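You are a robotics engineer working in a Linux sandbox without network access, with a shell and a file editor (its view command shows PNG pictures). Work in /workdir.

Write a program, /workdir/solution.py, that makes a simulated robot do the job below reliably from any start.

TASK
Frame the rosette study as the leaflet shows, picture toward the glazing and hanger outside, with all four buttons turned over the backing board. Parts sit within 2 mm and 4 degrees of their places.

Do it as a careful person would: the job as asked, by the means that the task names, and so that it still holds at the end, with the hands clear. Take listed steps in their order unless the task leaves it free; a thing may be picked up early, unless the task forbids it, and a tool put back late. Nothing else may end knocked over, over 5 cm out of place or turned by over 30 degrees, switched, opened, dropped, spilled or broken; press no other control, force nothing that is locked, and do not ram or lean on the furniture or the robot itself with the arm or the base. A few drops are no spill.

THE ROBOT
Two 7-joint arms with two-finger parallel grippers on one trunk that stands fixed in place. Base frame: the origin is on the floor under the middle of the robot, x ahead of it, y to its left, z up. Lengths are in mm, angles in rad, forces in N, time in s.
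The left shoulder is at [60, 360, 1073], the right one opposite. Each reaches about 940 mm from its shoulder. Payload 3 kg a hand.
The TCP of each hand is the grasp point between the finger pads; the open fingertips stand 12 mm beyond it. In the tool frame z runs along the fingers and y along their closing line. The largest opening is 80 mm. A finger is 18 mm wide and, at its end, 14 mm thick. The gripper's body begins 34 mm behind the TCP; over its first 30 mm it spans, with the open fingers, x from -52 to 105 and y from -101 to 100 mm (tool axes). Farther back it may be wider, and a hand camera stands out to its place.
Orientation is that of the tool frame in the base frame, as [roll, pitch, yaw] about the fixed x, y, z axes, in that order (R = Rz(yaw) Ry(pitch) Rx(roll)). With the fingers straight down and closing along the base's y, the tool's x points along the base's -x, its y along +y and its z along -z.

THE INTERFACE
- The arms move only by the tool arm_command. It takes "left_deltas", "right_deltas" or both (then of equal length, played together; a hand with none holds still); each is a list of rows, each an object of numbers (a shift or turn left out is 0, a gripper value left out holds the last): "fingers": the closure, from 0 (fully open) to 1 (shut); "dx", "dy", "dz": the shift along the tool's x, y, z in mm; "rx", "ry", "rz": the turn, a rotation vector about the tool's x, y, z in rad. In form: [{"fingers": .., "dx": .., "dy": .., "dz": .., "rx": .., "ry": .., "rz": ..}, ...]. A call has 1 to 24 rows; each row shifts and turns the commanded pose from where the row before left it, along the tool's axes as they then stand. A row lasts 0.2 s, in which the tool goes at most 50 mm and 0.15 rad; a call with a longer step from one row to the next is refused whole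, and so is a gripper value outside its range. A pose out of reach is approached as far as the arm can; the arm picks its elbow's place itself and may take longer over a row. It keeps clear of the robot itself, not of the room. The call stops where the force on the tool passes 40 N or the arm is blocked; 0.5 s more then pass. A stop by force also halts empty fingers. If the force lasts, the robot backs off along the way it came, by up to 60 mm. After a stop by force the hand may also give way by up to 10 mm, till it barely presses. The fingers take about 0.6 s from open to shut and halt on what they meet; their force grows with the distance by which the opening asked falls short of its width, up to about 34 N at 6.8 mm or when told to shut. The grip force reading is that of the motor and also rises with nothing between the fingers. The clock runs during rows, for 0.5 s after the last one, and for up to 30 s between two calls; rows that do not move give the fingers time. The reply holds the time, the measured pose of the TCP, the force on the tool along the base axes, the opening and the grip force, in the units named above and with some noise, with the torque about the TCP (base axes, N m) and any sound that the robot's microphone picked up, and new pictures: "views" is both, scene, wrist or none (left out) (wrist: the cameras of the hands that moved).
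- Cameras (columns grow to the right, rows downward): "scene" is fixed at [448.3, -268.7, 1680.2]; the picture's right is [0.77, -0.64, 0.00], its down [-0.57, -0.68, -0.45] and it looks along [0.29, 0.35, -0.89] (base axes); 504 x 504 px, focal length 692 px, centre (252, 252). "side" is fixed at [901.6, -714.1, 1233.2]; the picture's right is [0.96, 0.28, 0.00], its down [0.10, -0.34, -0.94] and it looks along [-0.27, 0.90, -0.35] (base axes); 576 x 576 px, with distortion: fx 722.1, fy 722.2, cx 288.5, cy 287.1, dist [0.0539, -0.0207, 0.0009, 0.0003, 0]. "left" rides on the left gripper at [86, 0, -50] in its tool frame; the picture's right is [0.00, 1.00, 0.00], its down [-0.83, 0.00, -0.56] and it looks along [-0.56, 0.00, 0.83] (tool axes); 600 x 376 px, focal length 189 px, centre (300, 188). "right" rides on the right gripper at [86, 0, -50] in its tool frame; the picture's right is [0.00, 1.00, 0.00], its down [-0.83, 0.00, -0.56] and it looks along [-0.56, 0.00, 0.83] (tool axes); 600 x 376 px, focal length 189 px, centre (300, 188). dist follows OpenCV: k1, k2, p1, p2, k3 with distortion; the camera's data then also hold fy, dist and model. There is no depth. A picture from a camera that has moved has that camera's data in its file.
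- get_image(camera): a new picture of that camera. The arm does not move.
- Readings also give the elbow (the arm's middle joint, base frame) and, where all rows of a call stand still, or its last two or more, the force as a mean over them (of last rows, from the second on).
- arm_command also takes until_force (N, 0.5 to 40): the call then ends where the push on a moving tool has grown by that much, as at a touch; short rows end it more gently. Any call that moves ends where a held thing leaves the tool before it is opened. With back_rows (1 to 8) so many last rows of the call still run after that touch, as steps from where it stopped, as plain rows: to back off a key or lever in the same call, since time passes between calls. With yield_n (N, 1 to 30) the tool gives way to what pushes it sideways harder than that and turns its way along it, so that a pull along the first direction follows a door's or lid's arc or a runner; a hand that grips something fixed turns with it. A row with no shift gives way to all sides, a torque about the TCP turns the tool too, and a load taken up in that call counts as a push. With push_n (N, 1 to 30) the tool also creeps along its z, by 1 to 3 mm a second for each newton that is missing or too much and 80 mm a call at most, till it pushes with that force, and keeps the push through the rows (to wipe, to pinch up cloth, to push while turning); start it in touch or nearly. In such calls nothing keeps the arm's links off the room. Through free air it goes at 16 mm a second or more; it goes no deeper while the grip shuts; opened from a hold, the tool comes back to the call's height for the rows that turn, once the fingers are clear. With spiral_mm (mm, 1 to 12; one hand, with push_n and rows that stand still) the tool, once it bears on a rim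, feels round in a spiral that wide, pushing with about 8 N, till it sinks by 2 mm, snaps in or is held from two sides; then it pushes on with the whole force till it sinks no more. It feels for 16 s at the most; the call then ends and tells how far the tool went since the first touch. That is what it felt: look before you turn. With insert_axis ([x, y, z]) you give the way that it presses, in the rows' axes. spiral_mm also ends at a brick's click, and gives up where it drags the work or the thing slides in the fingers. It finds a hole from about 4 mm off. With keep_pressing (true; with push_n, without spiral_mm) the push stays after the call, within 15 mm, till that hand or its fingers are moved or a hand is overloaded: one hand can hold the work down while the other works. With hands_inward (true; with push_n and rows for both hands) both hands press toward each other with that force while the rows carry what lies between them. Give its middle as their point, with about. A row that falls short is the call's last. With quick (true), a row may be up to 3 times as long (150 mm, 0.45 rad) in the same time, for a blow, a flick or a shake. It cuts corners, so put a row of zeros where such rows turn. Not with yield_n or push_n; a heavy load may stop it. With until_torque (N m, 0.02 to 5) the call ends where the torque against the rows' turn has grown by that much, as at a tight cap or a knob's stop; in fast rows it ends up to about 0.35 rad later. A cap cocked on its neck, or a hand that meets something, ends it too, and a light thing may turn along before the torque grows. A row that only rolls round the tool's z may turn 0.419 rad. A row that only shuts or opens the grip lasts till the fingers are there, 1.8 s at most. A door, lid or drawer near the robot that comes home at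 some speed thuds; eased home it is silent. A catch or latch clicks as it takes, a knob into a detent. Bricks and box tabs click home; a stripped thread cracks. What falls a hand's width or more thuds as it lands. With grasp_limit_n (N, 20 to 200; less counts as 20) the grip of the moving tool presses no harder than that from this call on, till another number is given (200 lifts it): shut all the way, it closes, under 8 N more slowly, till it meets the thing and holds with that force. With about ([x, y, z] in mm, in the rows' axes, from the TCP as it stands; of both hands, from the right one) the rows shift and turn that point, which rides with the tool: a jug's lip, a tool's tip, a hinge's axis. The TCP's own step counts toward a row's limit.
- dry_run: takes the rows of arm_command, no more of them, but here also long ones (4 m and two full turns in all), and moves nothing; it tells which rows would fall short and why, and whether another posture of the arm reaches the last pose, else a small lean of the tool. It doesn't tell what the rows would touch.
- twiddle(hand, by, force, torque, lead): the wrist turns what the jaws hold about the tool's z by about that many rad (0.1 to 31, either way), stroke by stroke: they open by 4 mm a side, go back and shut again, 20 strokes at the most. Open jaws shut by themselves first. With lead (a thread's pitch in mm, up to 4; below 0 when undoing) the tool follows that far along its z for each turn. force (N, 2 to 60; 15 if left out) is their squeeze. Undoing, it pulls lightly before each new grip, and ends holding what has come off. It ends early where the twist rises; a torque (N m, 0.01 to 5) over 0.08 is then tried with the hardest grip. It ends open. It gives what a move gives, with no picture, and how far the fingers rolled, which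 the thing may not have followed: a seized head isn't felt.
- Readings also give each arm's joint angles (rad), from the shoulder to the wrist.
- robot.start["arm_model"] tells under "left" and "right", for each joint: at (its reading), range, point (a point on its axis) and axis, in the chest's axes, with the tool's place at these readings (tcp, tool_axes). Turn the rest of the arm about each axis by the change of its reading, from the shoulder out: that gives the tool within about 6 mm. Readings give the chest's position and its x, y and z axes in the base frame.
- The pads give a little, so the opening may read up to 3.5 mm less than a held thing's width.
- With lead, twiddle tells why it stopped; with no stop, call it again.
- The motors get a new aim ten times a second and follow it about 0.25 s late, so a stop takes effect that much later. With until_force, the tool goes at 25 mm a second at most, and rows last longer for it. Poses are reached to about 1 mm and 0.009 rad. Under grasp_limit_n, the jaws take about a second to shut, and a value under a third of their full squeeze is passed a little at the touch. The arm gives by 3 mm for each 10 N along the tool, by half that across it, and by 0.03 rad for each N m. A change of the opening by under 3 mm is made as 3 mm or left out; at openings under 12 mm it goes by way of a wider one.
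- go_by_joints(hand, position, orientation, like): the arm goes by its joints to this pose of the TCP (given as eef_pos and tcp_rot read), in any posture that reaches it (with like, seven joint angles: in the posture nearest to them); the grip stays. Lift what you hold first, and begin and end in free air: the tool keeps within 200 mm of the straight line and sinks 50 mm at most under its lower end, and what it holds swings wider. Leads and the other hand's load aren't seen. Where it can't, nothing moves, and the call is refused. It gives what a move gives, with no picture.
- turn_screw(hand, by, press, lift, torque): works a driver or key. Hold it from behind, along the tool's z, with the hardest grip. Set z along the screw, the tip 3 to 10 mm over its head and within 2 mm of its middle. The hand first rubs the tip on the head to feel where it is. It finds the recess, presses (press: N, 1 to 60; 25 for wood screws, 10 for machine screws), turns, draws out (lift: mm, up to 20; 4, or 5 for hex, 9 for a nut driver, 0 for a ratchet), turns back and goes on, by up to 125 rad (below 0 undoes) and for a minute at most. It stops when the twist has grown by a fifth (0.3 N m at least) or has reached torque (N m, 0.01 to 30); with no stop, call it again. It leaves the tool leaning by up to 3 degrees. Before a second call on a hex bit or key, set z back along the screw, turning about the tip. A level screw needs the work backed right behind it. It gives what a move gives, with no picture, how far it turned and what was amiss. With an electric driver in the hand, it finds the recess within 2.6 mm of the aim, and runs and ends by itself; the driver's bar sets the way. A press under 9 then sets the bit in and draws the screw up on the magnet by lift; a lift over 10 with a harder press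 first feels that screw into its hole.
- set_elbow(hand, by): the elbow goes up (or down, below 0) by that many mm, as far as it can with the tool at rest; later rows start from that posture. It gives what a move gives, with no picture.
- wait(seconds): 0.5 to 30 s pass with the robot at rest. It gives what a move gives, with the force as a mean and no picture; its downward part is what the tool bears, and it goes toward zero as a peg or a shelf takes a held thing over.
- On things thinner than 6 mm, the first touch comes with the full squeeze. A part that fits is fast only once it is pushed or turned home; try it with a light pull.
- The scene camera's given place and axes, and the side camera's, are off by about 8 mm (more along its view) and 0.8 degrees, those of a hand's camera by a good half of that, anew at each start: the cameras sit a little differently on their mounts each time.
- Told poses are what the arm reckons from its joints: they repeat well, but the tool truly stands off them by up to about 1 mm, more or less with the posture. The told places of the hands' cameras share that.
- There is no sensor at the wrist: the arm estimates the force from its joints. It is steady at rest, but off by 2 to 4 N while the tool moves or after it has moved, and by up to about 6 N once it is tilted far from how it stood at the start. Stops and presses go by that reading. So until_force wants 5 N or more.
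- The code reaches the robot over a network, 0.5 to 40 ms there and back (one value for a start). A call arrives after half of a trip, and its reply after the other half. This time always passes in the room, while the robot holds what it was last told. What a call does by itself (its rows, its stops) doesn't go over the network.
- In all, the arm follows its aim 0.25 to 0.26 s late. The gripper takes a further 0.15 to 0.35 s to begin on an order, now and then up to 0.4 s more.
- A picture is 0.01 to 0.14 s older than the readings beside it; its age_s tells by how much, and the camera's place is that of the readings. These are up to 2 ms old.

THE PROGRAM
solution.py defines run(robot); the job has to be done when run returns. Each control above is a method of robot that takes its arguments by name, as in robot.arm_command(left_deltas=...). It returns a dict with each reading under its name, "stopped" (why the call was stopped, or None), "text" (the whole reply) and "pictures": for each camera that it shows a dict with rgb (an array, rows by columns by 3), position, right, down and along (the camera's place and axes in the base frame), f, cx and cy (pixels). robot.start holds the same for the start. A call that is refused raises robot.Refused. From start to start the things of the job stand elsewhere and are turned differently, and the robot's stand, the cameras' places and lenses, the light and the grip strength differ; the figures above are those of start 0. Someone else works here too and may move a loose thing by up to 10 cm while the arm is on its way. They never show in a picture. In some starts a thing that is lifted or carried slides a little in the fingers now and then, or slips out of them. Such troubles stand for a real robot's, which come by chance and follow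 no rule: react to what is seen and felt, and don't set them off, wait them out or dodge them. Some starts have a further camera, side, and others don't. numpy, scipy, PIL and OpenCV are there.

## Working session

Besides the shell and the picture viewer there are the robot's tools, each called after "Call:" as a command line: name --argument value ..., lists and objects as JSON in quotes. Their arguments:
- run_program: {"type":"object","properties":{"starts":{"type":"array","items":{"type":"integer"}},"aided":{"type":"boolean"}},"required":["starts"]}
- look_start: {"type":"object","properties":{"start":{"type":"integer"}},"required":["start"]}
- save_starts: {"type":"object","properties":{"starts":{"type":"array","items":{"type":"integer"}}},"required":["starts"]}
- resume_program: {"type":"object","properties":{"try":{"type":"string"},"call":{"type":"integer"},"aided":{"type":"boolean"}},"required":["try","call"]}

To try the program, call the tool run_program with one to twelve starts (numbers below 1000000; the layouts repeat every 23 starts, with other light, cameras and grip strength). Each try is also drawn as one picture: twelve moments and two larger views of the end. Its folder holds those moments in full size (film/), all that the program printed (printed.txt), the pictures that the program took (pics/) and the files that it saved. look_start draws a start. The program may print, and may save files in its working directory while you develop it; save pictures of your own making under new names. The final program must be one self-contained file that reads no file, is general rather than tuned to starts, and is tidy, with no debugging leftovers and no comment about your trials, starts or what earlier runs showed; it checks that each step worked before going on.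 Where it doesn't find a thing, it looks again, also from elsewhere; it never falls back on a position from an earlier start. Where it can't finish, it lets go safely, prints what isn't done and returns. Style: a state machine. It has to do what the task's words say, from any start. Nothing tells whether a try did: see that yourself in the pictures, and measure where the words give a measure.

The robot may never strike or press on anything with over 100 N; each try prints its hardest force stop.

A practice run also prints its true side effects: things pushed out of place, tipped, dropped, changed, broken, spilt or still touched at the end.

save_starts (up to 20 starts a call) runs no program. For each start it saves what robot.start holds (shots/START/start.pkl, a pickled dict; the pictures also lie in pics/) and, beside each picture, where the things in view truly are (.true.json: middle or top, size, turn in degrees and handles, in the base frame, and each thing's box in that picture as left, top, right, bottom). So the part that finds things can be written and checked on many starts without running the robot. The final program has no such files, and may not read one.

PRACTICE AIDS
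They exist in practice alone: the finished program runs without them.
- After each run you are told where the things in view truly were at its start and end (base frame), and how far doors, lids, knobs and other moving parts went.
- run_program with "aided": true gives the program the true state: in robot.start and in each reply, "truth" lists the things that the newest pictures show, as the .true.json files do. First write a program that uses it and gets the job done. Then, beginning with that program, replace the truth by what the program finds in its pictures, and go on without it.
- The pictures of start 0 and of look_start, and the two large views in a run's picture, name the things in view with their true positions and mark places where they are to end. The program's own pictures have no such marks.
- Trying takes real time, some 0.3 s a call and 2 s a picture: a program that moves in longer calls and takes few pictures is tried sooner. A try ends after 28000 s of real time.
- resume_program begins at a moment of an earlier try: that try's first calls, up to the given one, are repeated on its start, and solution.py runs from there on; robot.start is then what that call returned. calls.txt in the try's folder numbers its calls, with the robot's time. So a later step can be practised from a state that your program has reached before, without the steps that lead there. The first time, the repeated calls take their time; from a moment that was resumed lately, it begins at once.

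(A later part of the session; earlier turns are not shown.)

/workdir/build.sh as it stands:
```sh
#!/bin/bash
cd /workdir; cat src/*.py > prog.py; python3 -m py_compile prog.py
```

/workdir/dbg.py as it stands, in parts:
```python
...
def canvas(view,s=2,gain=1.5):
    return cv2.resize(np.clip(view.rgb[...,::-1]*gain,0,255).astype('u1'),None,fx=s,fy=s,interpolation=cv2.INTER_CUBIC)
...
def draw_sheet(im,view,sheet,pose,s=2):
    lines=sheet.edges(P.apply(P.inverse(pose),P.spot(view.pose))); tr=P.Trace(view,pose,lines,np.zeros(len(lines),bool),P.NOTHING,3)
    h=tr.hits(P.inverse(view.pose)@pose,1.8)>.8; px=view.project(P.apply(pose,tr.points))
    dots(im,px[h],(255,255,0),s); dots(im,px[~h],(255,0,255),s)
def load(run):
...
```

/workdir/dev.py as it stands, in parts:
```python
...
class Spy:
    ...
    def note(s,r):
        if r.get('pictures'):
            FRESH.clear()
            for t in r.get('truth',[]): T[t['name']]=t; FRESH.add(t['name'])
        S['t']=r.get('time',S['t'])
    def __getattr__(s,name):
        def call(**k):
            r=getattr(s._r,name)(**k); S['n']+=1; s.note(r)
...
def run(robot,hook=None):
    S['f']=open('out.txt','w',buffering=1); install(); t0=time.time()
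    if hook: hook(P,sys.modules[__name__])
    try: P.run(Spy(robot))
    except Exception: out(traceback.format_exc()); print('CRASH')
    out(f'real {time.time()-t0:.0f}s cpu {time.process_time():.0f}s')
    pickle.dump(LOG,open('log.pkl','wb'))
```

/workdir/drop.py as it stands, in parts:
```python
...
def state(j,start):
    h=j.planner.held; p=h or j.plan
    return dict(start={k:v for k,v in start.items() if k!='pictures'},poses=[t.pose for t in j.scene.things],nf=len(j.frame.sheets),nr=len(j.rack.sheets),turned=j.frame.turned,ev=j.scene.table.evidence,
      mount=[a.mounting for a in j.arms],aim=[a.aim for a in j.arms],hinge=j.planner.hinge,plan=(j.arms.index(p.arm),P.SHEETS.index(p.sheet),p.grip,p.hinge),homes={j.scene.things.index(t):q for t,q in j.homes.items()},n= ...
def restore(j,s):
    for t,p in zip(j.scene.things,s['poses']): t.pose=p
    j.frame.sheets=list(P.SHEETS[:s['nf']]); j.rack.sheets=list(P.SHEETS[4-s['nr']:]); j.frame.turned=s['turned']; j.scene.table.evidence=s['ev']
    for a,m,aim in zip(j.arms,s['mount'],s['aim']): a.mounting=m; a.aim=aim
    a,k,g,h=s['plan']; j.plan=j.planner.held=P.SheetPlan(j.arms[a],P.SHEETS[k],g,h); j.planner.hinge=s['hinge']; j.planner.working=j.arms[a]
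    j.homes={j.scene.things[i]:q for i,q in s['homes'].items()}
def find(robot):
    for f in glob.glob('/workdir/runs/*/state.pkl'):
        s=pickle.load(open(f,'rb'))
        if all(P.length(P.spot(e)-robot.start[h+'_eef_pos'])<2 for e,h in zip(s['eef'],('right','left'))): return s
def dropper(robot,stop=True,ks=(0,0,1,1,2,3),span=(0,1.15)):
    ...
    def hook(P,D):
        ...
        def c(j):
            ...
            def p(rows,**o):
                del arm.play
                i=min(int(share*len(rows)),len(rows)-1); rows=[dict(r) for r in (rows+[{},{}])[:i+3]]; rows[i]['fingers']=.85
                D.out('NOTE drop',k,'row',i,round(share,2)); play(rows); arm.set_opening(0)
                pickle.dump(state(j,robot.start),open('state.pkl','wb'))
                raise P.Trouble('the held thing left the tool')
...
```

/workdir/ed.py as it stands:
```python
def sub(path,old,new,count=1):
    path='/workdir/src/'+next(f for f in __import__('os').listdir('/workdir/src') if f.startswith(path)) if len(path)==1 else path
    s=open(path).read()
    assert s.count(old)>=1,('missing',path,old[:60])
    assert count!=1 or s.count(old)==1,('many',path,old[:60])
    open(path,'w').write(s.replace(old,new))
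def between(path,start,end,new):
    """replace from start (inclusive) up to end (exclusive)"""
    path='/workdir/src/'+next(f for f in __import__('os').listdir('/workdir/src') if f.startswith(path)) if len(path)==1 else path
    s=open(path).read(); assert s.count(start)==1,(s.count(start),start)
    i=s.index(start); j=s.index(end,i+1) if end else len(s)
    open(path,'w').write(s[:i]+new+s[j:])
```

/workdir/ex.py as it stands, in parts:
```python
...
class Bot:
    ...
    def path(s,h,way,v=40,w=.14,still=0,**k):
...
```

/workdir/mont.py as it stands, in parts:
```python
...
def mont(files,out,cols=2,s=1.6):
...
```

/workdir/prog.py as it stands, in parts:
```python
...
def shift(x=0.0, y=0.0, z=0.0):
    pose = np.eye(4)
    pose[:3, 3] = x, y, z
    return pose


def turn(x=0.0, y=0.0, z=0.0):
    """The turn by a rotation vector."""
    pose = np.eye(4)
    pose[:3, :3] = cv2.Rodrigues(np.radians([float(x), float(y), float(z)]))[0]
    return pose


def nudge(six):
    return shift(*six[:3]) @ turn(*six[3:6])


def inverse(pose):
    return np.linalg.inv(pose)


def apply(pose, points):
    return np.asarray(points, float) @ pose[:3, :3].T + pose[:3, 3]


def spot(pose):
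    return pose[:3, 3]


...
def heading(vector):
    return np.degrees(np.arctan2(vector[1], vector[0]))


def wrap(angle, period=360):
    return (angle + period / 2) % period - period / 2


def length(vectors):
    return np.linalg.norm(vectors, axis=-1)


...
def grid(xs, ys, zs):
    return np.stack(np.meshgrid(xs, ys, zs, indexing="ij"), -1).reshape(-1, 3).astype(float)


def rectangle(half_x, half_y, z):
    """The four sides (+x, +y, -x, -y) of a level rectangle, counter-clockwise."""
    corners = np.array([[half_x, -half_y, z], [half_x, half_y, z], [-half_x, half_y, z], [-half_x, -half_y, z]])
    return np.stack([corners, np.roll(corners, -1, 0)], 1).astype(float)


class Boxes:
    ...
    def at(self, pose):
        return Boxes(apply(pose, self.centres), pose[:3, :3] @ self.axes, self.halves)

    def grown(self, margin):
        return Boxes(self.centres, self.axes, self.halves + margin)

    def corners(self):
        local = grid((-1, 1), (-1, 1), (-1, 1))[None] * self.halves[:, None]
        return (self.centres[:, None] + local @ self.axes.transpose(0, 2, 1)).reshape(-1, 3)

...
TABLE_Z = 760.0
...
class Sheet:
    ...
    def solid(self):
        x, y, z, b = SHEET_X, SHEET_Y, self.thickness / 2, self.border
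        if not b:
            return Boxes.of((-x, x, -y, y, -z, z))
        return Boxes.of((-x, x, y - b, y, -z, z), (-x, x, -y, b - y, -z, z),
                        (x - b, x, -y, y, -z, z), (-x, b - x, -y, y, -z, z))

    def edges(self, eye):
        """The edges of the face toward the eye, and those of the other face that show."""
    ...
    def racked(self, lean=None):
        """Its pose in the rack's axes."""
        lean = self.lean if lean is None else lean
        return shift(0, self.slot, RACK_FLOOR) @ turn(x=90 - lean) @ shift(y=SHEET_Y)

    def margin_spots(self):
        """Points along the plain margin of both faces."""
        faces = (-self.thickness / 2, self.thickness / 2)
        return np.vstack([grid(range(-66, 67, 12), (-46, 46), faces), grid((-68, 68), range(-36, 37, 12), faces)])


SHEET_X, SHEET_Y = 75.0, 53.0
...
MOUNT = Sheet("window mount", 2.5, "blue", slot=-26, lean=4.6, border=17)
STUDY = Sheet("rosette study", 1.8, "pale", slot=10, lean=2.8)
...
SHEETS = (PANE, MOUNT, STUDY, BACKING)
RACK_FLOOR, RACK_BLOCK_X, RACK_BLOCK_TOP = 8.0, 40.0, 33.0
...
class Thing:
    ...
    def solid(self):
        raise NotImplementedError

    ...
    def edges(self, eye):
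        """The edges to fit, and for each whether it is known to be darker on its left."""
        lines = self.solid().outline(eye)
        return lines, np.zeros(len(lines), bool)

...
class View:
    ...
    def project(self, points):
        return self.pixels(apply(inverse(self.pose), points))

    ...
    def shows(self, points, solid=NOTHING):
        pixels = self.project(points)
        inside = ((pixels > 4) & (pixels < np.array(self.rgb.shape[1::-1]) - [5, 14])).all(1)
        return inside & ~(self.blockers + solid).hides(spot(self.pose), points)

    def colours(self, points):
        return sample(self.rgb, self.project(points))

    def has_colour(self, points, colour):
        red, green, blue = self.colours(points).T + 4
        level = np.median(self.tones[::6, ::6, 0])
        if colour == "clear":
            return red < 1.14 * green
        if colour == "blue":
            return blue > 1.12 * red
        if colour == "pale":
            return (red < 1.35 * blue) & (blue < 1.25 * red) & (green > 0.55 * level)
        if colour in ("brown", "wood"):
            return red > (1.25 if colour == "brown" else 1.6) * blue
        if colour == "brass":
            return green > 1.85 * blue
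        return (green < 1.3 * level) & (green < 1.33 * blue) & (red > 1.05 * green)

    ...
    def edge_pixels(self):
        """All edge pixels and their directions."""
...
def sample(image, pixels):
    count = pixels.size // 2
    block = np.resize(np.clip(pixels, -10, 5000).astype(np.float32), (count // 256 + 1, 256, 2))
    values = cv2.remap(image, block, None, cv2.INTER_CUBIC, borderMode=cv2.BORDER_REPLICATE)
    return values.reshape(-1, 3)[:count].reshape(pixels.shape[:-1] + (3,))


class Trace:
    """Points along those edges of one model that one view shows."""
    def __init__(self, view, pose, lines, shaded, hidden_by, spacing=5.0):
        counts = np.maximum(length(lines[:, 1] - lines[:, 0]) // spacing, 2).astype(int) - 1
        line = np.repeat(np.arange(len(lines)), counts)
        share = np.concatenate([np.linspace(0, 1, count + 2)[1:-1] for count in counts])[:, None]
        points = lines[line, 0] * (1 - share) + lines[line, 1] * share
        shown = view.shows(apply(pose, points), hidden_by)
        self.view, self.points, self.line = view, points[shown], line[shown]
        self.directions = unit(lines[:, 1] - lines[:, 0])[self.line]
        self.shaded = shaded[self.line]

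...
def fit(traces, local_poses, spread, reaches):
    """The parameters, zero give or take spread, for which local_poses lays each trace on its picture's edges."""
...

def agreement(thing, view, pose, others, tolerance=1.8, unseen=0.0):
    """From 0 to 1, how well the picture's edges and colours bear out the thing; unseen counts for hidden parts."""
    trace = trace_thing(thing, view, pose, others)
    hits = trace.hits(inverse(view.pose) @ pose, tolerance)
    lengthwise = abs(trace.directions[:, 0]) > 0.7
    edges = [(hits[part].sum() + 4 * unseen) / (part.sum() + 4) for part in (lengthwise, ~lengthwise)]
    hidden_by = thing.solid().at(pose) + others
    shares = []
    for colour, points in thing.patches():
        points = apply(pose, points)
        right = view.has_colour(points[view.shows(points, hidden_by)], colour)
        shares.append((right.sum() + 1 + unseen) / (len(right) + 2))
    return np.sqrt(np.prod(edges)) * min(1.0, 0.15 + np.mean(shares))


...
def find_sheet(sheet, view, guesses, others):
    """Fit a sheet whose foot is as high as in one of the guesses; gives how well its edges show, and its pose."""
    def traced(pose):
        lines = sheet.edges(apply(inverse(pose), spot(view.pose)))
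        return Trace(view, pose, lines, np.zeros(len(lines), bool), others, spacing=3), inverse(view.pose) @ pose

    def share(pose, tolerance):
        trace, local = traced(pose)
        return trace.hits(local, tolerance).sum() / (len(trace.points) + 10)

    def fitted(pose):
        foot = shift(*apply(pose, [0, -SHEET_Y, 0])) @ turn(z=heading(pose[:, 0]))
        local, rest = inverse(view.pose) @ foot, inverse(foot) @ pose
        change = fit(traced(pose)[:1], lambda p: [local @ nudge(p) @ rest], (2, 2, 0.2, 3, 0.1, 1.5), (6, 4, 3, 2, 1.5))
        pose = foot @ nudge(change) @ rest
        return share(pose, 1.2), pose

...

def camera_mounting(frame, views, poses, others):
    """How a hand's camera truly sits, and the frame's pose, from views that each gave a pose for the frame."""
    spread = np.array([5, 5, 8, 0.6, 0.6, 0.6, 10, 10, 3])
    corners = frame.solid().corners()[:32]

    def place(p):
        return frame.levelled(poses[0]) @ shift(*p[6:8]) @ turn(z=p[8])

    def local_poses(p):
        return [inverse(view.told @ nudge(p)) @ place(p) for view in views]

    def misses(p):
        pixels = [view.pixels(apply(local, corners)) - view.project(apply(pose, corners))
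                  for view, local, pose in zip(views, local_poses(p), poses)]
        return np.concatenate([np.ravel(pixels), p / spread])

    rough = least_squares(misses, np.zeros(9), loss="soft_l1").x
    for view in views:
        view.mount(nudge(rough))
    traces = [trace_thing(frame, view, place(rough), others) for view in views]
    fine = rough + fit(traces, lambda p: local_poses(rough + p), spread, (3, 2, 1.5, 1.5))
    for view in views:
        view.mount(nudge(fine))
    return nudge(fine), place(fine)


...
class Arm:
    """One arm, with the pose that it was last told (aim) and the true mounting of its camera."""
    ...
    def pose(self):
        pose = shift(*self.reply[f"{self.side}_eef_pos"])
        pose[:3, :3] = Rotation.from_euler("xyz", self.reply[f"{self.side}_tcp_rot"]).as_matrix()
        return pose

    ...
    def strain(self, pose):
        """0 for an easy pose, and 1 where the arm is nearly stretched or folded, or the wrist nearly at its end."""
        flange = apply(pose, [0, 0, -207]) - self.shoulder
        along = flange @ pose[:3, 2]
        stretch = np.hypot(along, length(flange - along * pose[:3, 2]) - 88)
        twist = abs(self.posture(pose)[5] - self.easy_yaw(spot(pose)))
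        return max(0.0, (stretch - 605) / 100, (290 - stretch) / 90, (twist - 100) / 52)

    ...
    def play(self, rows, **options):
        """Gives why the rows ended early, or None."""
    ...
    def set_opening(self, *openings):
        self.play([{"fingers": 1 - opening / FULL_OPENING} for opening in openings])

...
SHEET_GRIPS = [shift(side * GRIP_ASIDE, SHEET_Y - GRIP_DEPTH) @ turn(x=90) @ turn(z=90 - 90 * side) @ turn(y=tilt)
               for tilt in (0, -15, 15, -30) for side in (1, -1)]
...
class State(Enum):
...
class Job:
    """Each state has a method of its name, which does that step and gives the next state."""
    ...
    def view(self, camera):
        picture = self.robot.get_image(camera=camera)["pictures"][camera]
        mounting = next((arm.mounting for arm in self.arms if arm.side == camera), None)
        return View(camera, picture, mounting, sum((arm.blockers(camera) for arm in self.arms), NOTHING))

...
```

```bash
cd /workdir && sed -n 57,63p runs/016_start14/out.txt | cut -c1-160; python3 - <<'EOF'
import dbg,prog as P,numpy as np,pickle,types
np.set_printoptions(precision=2,suppress=True)
V=dbg.load('016_start14'); v=V[110]; s=pickle.load(open('shots/14/start.pkl','rb')); a=P.Arm(types.SimpleNamespace(start=s),'left')
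print(a.shoulder, s['arm_model']['left']['range'], s['left_joint angles'], list(s))
for g in P.SHEET_GRIPS[:4]: print(a.strain(v.scene.rack.pose@P.MOUNT.racked()@g),a.strain(v.scene.rack.pose@P.MOUNT.racked()@P.shift(0,50,45)@g))
for k in('at','point','axis'): print(k,np.array(s['arm_model']['left'][k]).tolist())
EOF
cat > /tmp/e3.py <<'EOF'
import sys; sys.path.insert(0,'/workdir')
from ed import *
sub('/workdir/dev.py',"        S['t']=r.get('time',S['t'])\n","        S['t']=r.get('time',S['t'])\n        if 'left_joint angles' in r: Q.append((S['n'],r['right_joint angles'],r['left_joint angles'],r['right_eef_pos'],r['left_eef_pos'],r['right_tcp_rot'],r['left_tcp_rot']))\n")
sub('/workdir/dev.py',"T={};","Q=[]; T={};")
sub('/workdir/dev.py',"    pickle.dump(LOG,open('log.pkl','wb'))","    pickle.dump(LOG,open('log.pkl','wb')); pickle.dump(Q,open('joints.pkl','wb'))")
sub('/workdir/drop.py',"play(rows); arm.set_opening(0)","play(rows); arm.set_opening(0); arm.aim=arm.pose")
sub('/workdir/drop.py',"a.aim=aim","a.aim=a.pose")
sub('c','''        share = np.concatenate([np.linspace(0, 1, count + 2)[1:-1] for count in counts])[:, None]
''','''        share = ((np.cumsum(counts)[line] - np.arange(len(line))) / (counts[line] + 1))[:, None]
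''')
EOF
python3 /tmp/e3.py && ./build.sh
cat > solution.py <<'EOF'
import sys; sys.path.insert(0,'/workdir')
import dev
def hook(P,D):
    P.Job.press=lambda j: P.State.FINISH
    P.Job.recover=lambda j: P.State.FINISH
    P.Job.finish=lambda j: None
def run(robot): dev.run(robot,hook)
EOF
```

```text
[ 95   161] CALIBRATE 
[101   180]   see frame 0.88 moved 2.2 err [-0.8 -1.6  0.7  0.8]
[104   183]   see frame 0.76 moved 5.3 err [-3.7  2.   0.   0.9]
[107   187]   see frame 0.87 moved 4.4 err [-1.5  4.7  1.1  0.7]
[110   190]   see frame 0.85 moved 5.1 err [ 2.3  2.9 -0.4  0.7]
[110   190]   mounting [1.4 0.3 0.5 0.1 0.4 0.8] [0.88, 0.76, 0.87, 0.85] [654.5  22.7 778. ] true [656.0, 22.0, 769.0] yaw 52.0 tilt 0 z [760.0, 778.0]
[110   190] PICK window mount left u-42 g0 h0
[  60.   360.1 1072.9] [[-2.86234, 2.86234], [-1.72788, 1.72788], [-2.86234, 2.86234], [0.10472, 3.03687], [-2.86234, 2.86234], [-0.57596, 3.12414], [-3.64774, 2.07694]] [0.367, -0.037, 0.089, 2.07, 0.003, 1.108, 0.454] ['stopped', 'text', 'time', 'left_eef_pos', 'left_tcp_rot', 'left_contact_force', 'left_ft_torque', 'left_opening', 'left_finger_force', 'left_joint angles', 'left_elbow', 'right_eef_pos', 'right_tcp_rot', 'right_contact_force', 'right_ft_torque', 'right_opening', 'right_finger_force', 'right_joint angles', 'right_elbow', 'chest position', 'chest axes', 'pictures', 'arm_model']
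2.503236146157917 2.61725276170832
1.6863317426056494 1.8110531731039248
3.053227158800455 3.168821401025168
1.2086168955988377 1.3204834374761412
at [0.36617, -0.03578, 0.08919, 2.07048, 0.00279, 1.10863, 0.45344]
point [[60.0, 360.0, 0.0], [60.0, 360.0, 0.0], [49.4, 364.1, 315.8], [123.5, 327.8, 318.7], [465.2, 160.8, 220.7], [465.2, 160.8, 220.7], [544.1, 122.4, 113.5]]
axis [[0.0, 0.0, -1.0], [0.358, 0.9337, 0.0], [0.0335, -0.0128, -0.9994], [0.4397, 0.8981, 0.0032], [-0.8038, 0.3919, 0.4475], [0.4386, 0.8987, 0.0007], [0.0013, -0.0015, 1.0]]
```

Call:
run_program --starts '[33]' --aided true

```text
start 33: the program ran to its end; ended at 67 s after 41 calls; force stops 0; side effects: none; picture: runs/017_start33/film.png
truly, at the start (base frame, mm): picture frame middle [487.0, -285.0, 769.0], turned -99.0 degrees; glazing pane middle [428.0, -594.0, 821.0], turned -84.0 degrees; window mount middle [465.0, -590.0, 821.0], turned -84.0 degrees; rosette study middle [499.0, -586.0, 821.0], turned -84.0 degrees; backing board middle [536.0, -582.0, 821.0], turned -84.0 degrees; right turn button middle [483.0, -373.0, 782.0], turned to 0.0 degrees (shut 0.0, open 90.0); front turn button middle [421.0, -284.0, 782.0], turned to 0.0 degrees (shut 0.0, open 90.0); framing leaflet middle [714.0, -261.0, 893.0], turned -91.0 degrees; back turn button middle [554.0, -285.0, 782.0], turned to 0.0 degrees (shut 0.0, open 90.0); left turn button middle [491.0, -196.0, 782.0], turned to 0.0 degrees (shut 0.0, open 90.0); framing rack middle [487.0, -587.0, 797.0], turned -84.0 degrees
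truly, at the end (base frame, mm): picture frame middle [492.0, -286.0, 769.0], turned -98.0 degrees; glazing pane middle [492.0, -285.0, 768.0], turned -98.0 degrees; window mount middle [467.0, -590.0, 821.0], turned -83.0 degrees; rosette study middle [501.0, -585.0, 821.0], turned -83.0 degrees; backing board middle [537.0, -581.0, 821.0], turned -83.0 degrees; front turn button middle [425.0, -287.0, 782.0], turned to 0.0 degrees (shut 0.0, open 90.0); right turn button middle [490.0, -375.0, 782.0], turned to 0.0 degrees (shut 0.0, open 90.0); back turn button middle [559.0, -285.0, 782.0], turned to 0.0 degrees (shut 0.0, open 90.0); left turn button middle [494.0, -197.0, 782.0], turned to 0.0 degrees (shut 0.0, open 90.0); brush drawer middle [546.0, -210.0, 648.0], slid to 0.0 (shut 0.0, open 300.0); framing leaflet middle [714.0, -261.0, 893.0], turned -91.0 degrees; framing rack middle [488.0, -587.0, 797.0], turned -83.0 degrees; flower painting middle [793.0, -570.0, 761.0], its own corners [[714.0, -488.0, 762.0], [725.0, -656.0, 763.0], [870.0, -650.0, 762.0], [864.0, -485.0, 762.0]], 100% lying open
truly, parts that move: right turn button turns from 0 (shut) to 90 (open) degrees: 0 at the start, 0 to 0 on the way, 0 at the end; front turn button turns from 0 (shut) to 90 (open) degrees: 0 at the start, 0 to 0 on the way, 0 at the end; back turn button turns from 0 (shut) to 90 (open) degrees: 0 at the start, 0 to 0 on the way, 0 at the end; left turn button turns from 0 (shut) to 90 (open) degrees: 0 at the start, 0 to 0 on the way, 0 at the end; brush drawer slides from 0 (shut) to 300 (open) mm: 0 at the start, 0 to 0 on the way, 0 at the end; mixing flap turns from 0 (shut) to 180 (open) degrees: 180 at the start, 180 to 180 on the way, 180 at the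 end
```

```bash
cd /workdir && python3 - <<'EOF'
import pickle,numpy as np
np.set_printoptions(precision=2,suppress=True)
last=np.zeros(7)
for n,r,l,pr,pl,*_ in pickle.load(open('runs/017_start33/joints.pkl','rb')):
    if abs(np.array(r)-last).max()>.08: print(n,np.array(r),np.round(pr)); last=np.array(r)
print(l)
EOF
```

```text
0 [-0.14 -0.7   0.    2.71  0.    1.13 -0.14] [ 387. -406. 1071.]
8 [-0.17  0.07  0.38  2.49 -0.05  0.59  1.21] [ 522. -259.  902.]
11 [-0.25 -0.01  0.34  2.59  0.01  0.57 -0.18] [ 500. -323.  903.]
14 [-0.1  -0.13  0.3   2.73  0.08  0.55 -1.44] [ 450. -283.  903.]
17 [-0.01  0.01  0.27  2.56 -0.01  0.57 -2.61] [ 498. -245.  903.]
20 [-0.49 -0.05 -0.2   2.58 -0.07  0.65 -2.31] [ 395. -640.  918.]
23 [-0.55  0.15 -0.07  2.48 -0.06  0.55 -2.25] [ 436. -636.  866.]
27 [-0.54  0.03 -0.07  2.46 -0.07  0.7  -2.26] [ 441. -635.  922.]
29 [-0.8  -0.17  1.    2.84  0.3   0.07 -1.51] [ 483. -326.  907.]
31 [-1.5  -0.1   1.61  2.82 -0.02 -0.02 -1.26] [ 492. -327.  883.]
34 [-2.31 -0.15  2.42  2.79 -0.02 -0.09 -1.26] [ 501. -329.  860.]
39 [-2.6  -0.28  2.86  2.71  0.71  0.01 -1.84] [ 472. -324.  801.]
40 [-2.38 -0.3   2.7   2.69  1.03  0.05 -2.09] [ 462. -324.  802.]
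41 [-2.03 -0.21  2.31  2.76  0.76  0.12 -1.85] [ 462. -323.  832.]
[0.127, -0.834, -0.504, 2.52, -0.37, 1.403, -1.031]
```

```bash
cd /workdir
python3 - <<'EOF'
import dbg,mont,numpy as np
ims=[]
for s in(15,22,23,24):
    V=dbg.load(f'016_start{s}'); ims+=[dbg.canvas(V[k],1,1.3) for k in sorted(V)[-2:]]
mont.mont(ims,'v/a.jpg',2,1)
EOF
```

```text
(no output)
```

View /workdir/v/a.jpg

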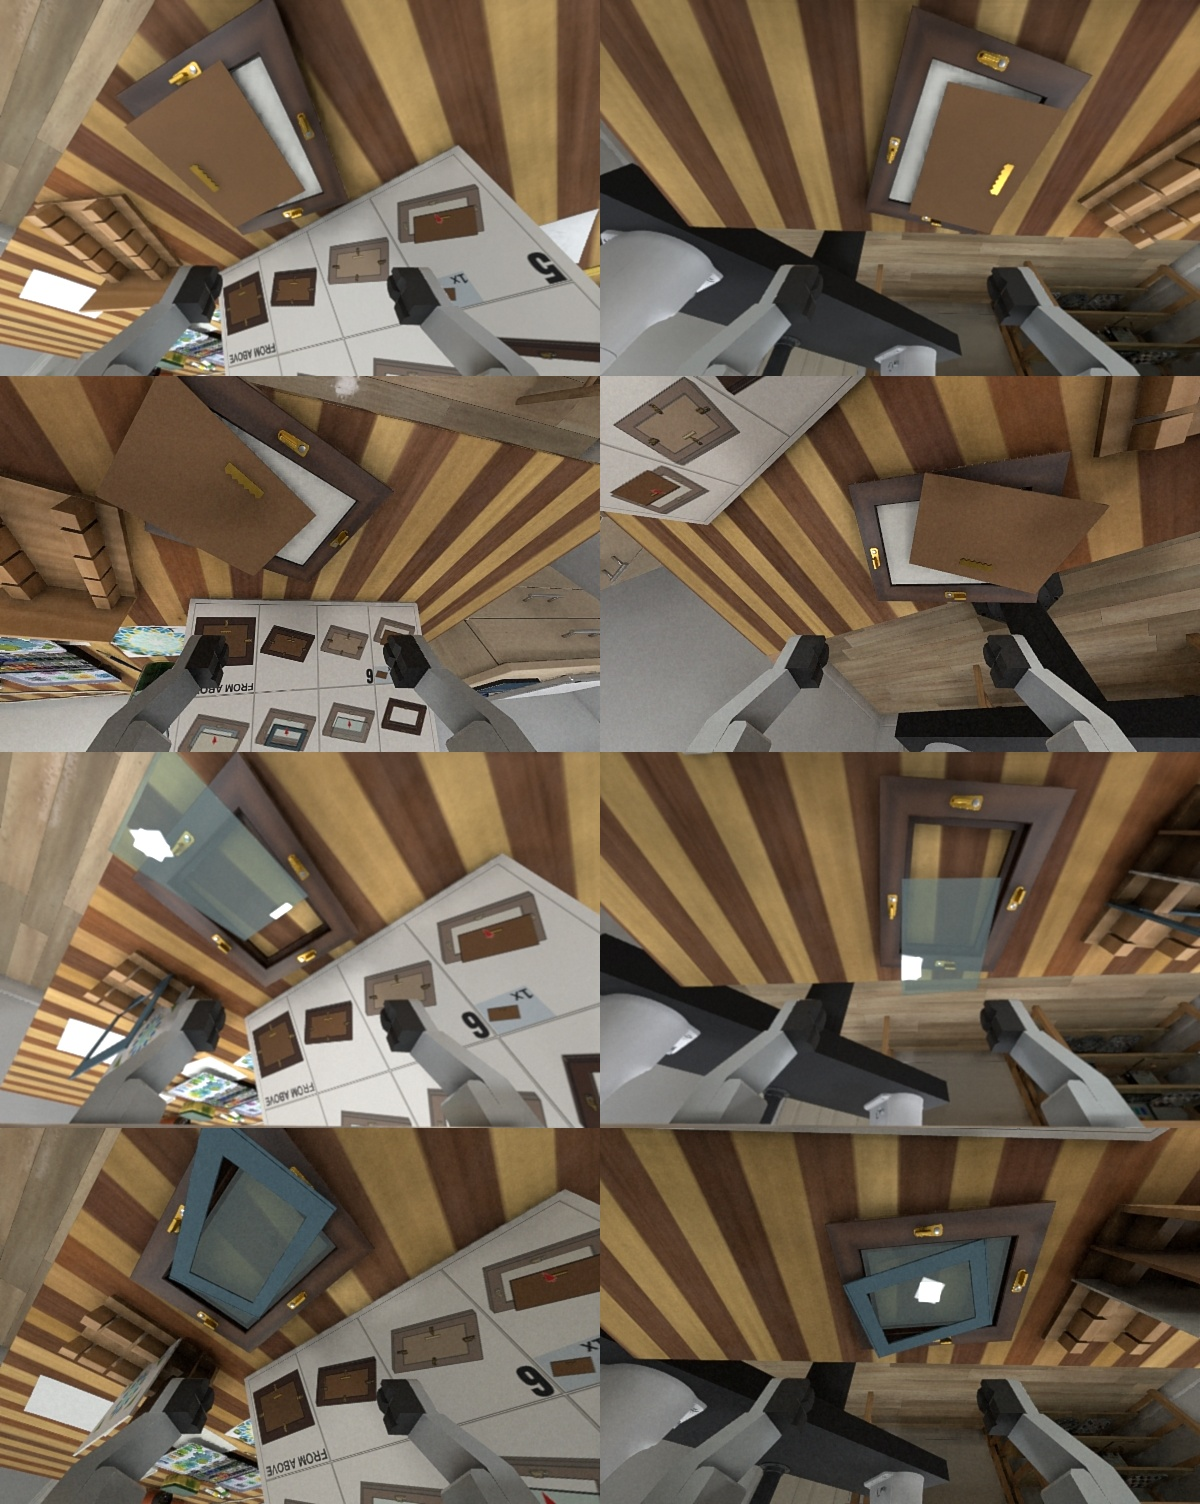

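```bash
cd /workdir && cat > /tmp/e4.py <<'EOF'
import sys; sys.path.insert(0,'/workdir')
from ed import *
sub('c','''    def colours(self, points):
        return sample(self.rgb, self.project(points))

    def has_colour(self, points, colour):
        red, green, blue = self.colours(points).T + 4
''','''    def has_colour(self, points, colour):
        return self.is_colour(sample(self.rgb, self.project(points)), colour)

    def is_colour(self, rgb, colour):
        red, green, blue = np.moveaxis(rgb, -1, 0) + 4
''')
sub('c','''def camera_mounting(''','''class SheetRating:
    """Rates many poses of a sheet at once by how near its outline runs to edges and how plain its margin is."""
    WAYS = 12
    OUTLINE = np.vstack([np.linspace(*side, 7, endpoint=False) for side in rectangle(SHEET_X, SHEET_Y, 0)])

    def __init__(self, sheet, view):
        pixels, along = view.edge_pixels()
        ways, distances = self.way_of(along), []
        for way in range(self.WAYS):
            blank = np.ones(view.rgb.shape[:2], np.uint8)
            blank[tuple(pixels[abs(wrap(ways - way, self.WAYS)) <= 1].astype(int).T[::-1])] = 0
            distances.append(cv2.distanceTransform(blank, cv2.DIST_L2, 3))
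        self.view, self.distances = view, np.array(distances)
        self.plain = view.is_colour(view.rgb, sheet.colour) * np.minimum(0.3 + self.distances.min(0) / 6, 1)

    def way_of(self, along):
        return np.rint(np.arctan2(along[..., 1], along[..., 0]) / np.pi * self.WAYS).astype(int) % self.WAYS

    def __call__(self, poses, tolerance):
        local = inverse(self.view.pose) @ poses
        points = np.vstack([self.OUTLINE, self.OUTLINE * [0.89, 0.84, 1]])
        outline, margin = np.split(self.view.pixels(points @ local[:, :3, :3].mT + local[:, None, :3, 3]), 2, 1)
        along = np.roll(outline, -1, 1) - outline
        pixels = np.rint([outline + along / 2, margin]).astype(int)
        kept = np.clip(pixels, 0, np.subtract(self.plain.shape[::-1], 1))
        (x, u), (y, v), (seen, margin_seen) = kept[..., 0], kept[..., 1], (kept == pixels).all(-1)
        near = seen / (1 + (self.distances[self.way_of(along), y, x] / tolerance) ** 2)
        return (near.mean(1) + 0.1) * ((margin_seen * self.plain[v, u]).mean(1) + 0.1)


def tumbled(sixes):
    """Poses from rows of a shift and a rotation vector."""
    poses = np.tile(np.eye(4), (len(sixes), 1, 1))
    poses[:, :3, 3], poses[:, :3, :3] = sixes[:, :3], Rotation.from_rotvec(sixes[:, 3:], degrees=True).as_matrix()
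    return poses


def fallen_poses(sheet, views, last):
    """Likely poses of a sheet that has fallen from its last one: the best of a random search, bred for a while."""
    ratings, random = [SheetRating(sheet, view) for view in views], np.random.default_rng(0)

    def rated(poses, tolerance):
        return np.prod([rating(poses, tolerance) for rating in ratings], 0)

    def scatter(count, *halves):
        return tumbled(random.triangular(-1, 0, 1, (count, 6)) * halves)

    poses = (shift(*spot(last)) @ turn(z=heading(last[:, 0])) @ scatter(30000, 150, 170, 0, 0, 25, 80)
             @ scatter(30000, 0, 0, 0, 130, 0, 0))
    poses[:, 2, 3] = TABLE_Z + random.uniform(0, RACK_BLOCK_TOP, 30000) + abs(poses[:, 2, :2]) @ [SHEET_X, SHEET_Y]
    scores = rated(poses, 8)
    for count, stride in ((400, 24), (300, 18), (200, 14), (150, 10), (100, 8), (80, 6), (60, 5), (50, 3)):
        steps = scatter(80, *[stride] * 3, *[stride * 0.7] * 3)
        steps[0] = np.eye(4)
        brood = poses[np.argsort(-scores)[:count], None] @ steps
        scores = rated(brood.reshape(-1, 4, 4), 1.5 + stride / 5).reshape(count, -1)
        poses, scores = brood[range(count), scores.argmax(1)], scores.max(1)
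    return poses[np.argsort(-scores)[:20]]


def fit_sheet(sheet, views, pose, others):
    """Fit a sheet freely to several views; gives how well its edges and colour show, and its pose."""
    for reaches in ((5, 3), (2, 1.5)):
        traces = [trace_sheet(sheet, view, pose, others) for view in views]
        locals_ = [inverse(view.pose) @ pose for view in views]
        pose = pose @ nudge(fit(traces, lambda p: [local @ nudge(p) for local in locals_], [4] * 6, reaches))
    hits = np.concatenate([trace.hits(inverse(trace.view.pose) @ pose, 1.8) for trace in traces])
    spots = apply(pose, sheet.margin_spots())
    right = np.concatenate([view.has_colour(spots[view.shows(spots, others)], sheet.colour) for view in views])
    return hits.sum() / (len(hits) + 30) * min(1, 0.2 + right.sum() / (len(right) + 1)), pose


def camera_mounting(''')
sub('c','''def agreement(thing''','''def trace_sheet(sheet, view, pose, others):
    lines = sheet.edges(apply(inverse(pose), spot(view.pose)))
    return Trace(view, pose, lines, np.zeros(len(lines), bool), others, spacing=3)


def agreement(thing''')
sub('c','''    def traced(pose):
        lines = sheet.edges(apply(inverse(pose), spot(view.pose)))
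        return Trace(view, pose, lines, np.zeros(len(lines), bool), others, spacing=3), inverse(view.pose) @ pose

    def share(pose, tolerance):
        trace, local = traced(pose)
        return trace.hits(local, tolerance).sum() / (len(trace.points) + 10)
''','''    def share(pose, tolerance):
        hits = trace_sheet(sheet, view, pose, others).hits(inverse(view.pose) @ pose, tolerance)
        return hits.sum() / (len(hits) + 10)
''')
sub('c','''        change = fit(traced(pose)[:1], lambda p: [local @ nudge(p) @ rest], (2, 2, 0.2, 3, 0.1, 1.5), (6, 4, 3, 2, 1.5))
''','''        change = fit([trace_sheet(sheet, view, pose, others)], lambda p: [local @ nudge(p) @ rest],
                     (2, 2, 0.2, 3, 0.1, 1.5), (6, 4, 3, 2, 1.5))
''')
EOF
python3 /tmp/e4.py && ./build.sh && python3 -c "import numpy,sys; print(numpy.__version__,sys.version)" && cat > f1.py <<'EOF'
"""offline fallen-sheet search: f1.py run[:view,view] ..."""
import sys,time,pickle,dbg,mont,numpy as np,prog as P
np.set_printoptions(precision=1,suppress=True)
ims=[]
for a in sys.argv[1:]:
    run,*ns=a.split(':'); V=dbg.load(run); ns=list(map(int,ns[0].split(','))) if ns else sorted(V)[-2:]; vs=[V[n] for n in ns]
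    s=pickle.load(open(f'runs/{run}/state.pkl','rb')); ai,k,g,h=s['plan']; sh=P.SHEETS[k]; last=s['eef'][ai]@P.inverse(g); sc=vs[0].scene; sc.rack.sheets=list(P.SHEETS[k+1:])
    t0=time.time(); ps=P.fallen_poses(sh,vs,last); t1=time.time(); R=sorted((P.fit_sheet(sh,vs,p,sc.solid().grown(-1)) for p in ps),key=lambda r:-r[0]); sco,p=R[0]
    t=vs[-1].d['truth'].get(sh.name) or vs[0].d['truth'][sh.name]; z=sh.solid().at(p).corners()[:,2]
    good=[P.length(P.spot(q)-t['centre'])<4 for _,q in R]
    print(run,sh.name,f'{sco:.2f}',P.spot(p)-t['centre'],f"yaw {P.wrap(P.heading(p[:,0])-t['yaw'],180):.1f} tilt {np.degrees(np.arccos(abs(p[2,2]))):.1f} {t['tilt']}",np.array([z.min(),z.max()])-t['foot_top_z'],'good',sum(good),'best wrong %.2f'%max([r[0] for r,g in zip(R,good) if not g],default=0),f'{t1-t0:.1f}s {time.time()-t1:.1f}s')
    for v in vs: im=dbg.canvas(v,1,1.3); dbg.draw_sheet(im,v,sh,p,1); ims.append(im)
mont.mont(ims,'v/a.jpg',4,.6)
EOF
python3 f1.py 016_start{15,17,22,23,24,28}
```

```text
2.3.5 3.13.15 (main, Aug  5 2026, 12:25:43) [GCC 15.3.0]
016_start15 backing board 0.91 [ 0.1 -1.7 -0.5] yaw 0.1 tilt 8.2 8 [ 0.6 -1.7] good 20 best wrong 0.00 1.3s 0.4s
016_start17 backing board 0.92 [ 0.7  0.  -0.1] yaw 0.1 tilt 3.7 3 [-0.  -0.1] good 20 best wrong 0.00 1.1s 0.4s
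016_start22 backing board 0.88 [ 2.   0.1 -0.8] yaw -0.1 tilt 10.1 10 [-0.  -1.6] good 20 best wrong 0.00 1.1s 0.4s
016_start23 glazing pane 0.90 [ 1.2 -0.7  0.8] yaw 0.4 tilt 11.2 11 [0.9 0.7] good 20 best wrong 0.00 1.1s 0.4s
016_start24 window mount 0.85 [-0.5  1.2 -2.2] yaw -0.3 tilt 8.4 8 [-2.7 -0.6] good 20 best wrong 0.00 1.1s 0.7s
016_start28 glazing pane 0.90 [0.3 0.7 0.4] yaw 0.0 tilt 14.9 15 [ 1.  -0.2] good 20 best wrong 0.00 1.1s 0.4s
```

```bash
cd /workdir && python3 - <<'EOF'
import dbg,prog as P,numpy as np,cv2,mont,pickle
ims=[]
def rect(v,p):
    g=P.grid(np.arange(-80,80,.5),np.arange(58,-58,-.5),[0]); return np.clip(P.sample(v.rgb,v.project(P.apply(p,g))).reshape(320,232,3).transpose(1,0,2)[...,::-1]*1.3,0,255).astype('u1')
def busy(v,p,y):
    _,g,b=P.sample(v.rgb,v.project(P.apply(p,P.grid(range(-24,25,4),np.arange(-8,9,2)+y,[0])))).T+4; return np.std(np.log(g/b)).round(3).item()
for s in(15,17,22):
    V=dbg.load(f'016_start{s}'); vs=[V[k] for k in sorted(V)[-2:]]; st=pickle.load(open(f'runs/016_start{s}/state.pkl','rb')); ai,k,g,h=st['plan']
    _,p=P.fit_sheet(P.BACKING,vs,P.fallen_poses(P.BACKING,vs,st['eef'][ai]@P.inverse(g))[0],P.NOTHING)
    if p[2,2]>0: p=p@P.turn(x=180)
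    ims.append(rect(vs[0],p)); print(s,[(busy(v,p,33),busy(v,p,-33)) for v in vs])
for s in(3,5,9,13):
    V=dbg.load(f'015_start{s}')
    o=[]
    for v in V.values():
        if v.d['framed']==3 and v.d['racked']==1 and P.length(P.spot(v.pose)-P.spot(v.scene.frame.pose))<200: p=v.scene.frame.pose@P.shift(z=-4); o.append(('back',busy(v,p,0)))
        if v.d['racked']==2 and v.doubt<.5 and P.length(P.spot(v.pose)-P.spot(v.scene.rack.pose))<260: q=v.scene.rack.pose@P.STUDY.racked(); o.append(('front',busy(v,q,0))); w=v
    print(s,o)
ims.append(rect(w,q)); mont.mont(ims,'v/a.jpg',4,.8)
EOF
```

```text
15 [(0.2160000056028366, 0.010999999940395355), (0.2029999941587448, 0.010999999940395355)]
17 [(0.2290000021457672, 0.013000000268220901), (0.18700000643730164, 0.014000000432133675)]
22 [(0.24500000476837158, 0.024000000208616257), (0.24899999797344208, 0.02199999988079071)]
3 [('front', 0.07699999958276749), ('back', 0.004000000189989805), ('back', 0.16200000047683716)]
5 [('front', 0.07100000232458115), ('back', 0.008999999612569809)]
9 [('front', 0.07000000029802322), ('back', 0.003000000026077032), ('back', 0.13099999725818634)]
13 [('front', 0.07699999958276749), ('back', 0.006000000052154064), ('back', 0.00800000037997961), ('back', 0.008999999612569809), ('back', 0.007000000216066837)]
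```

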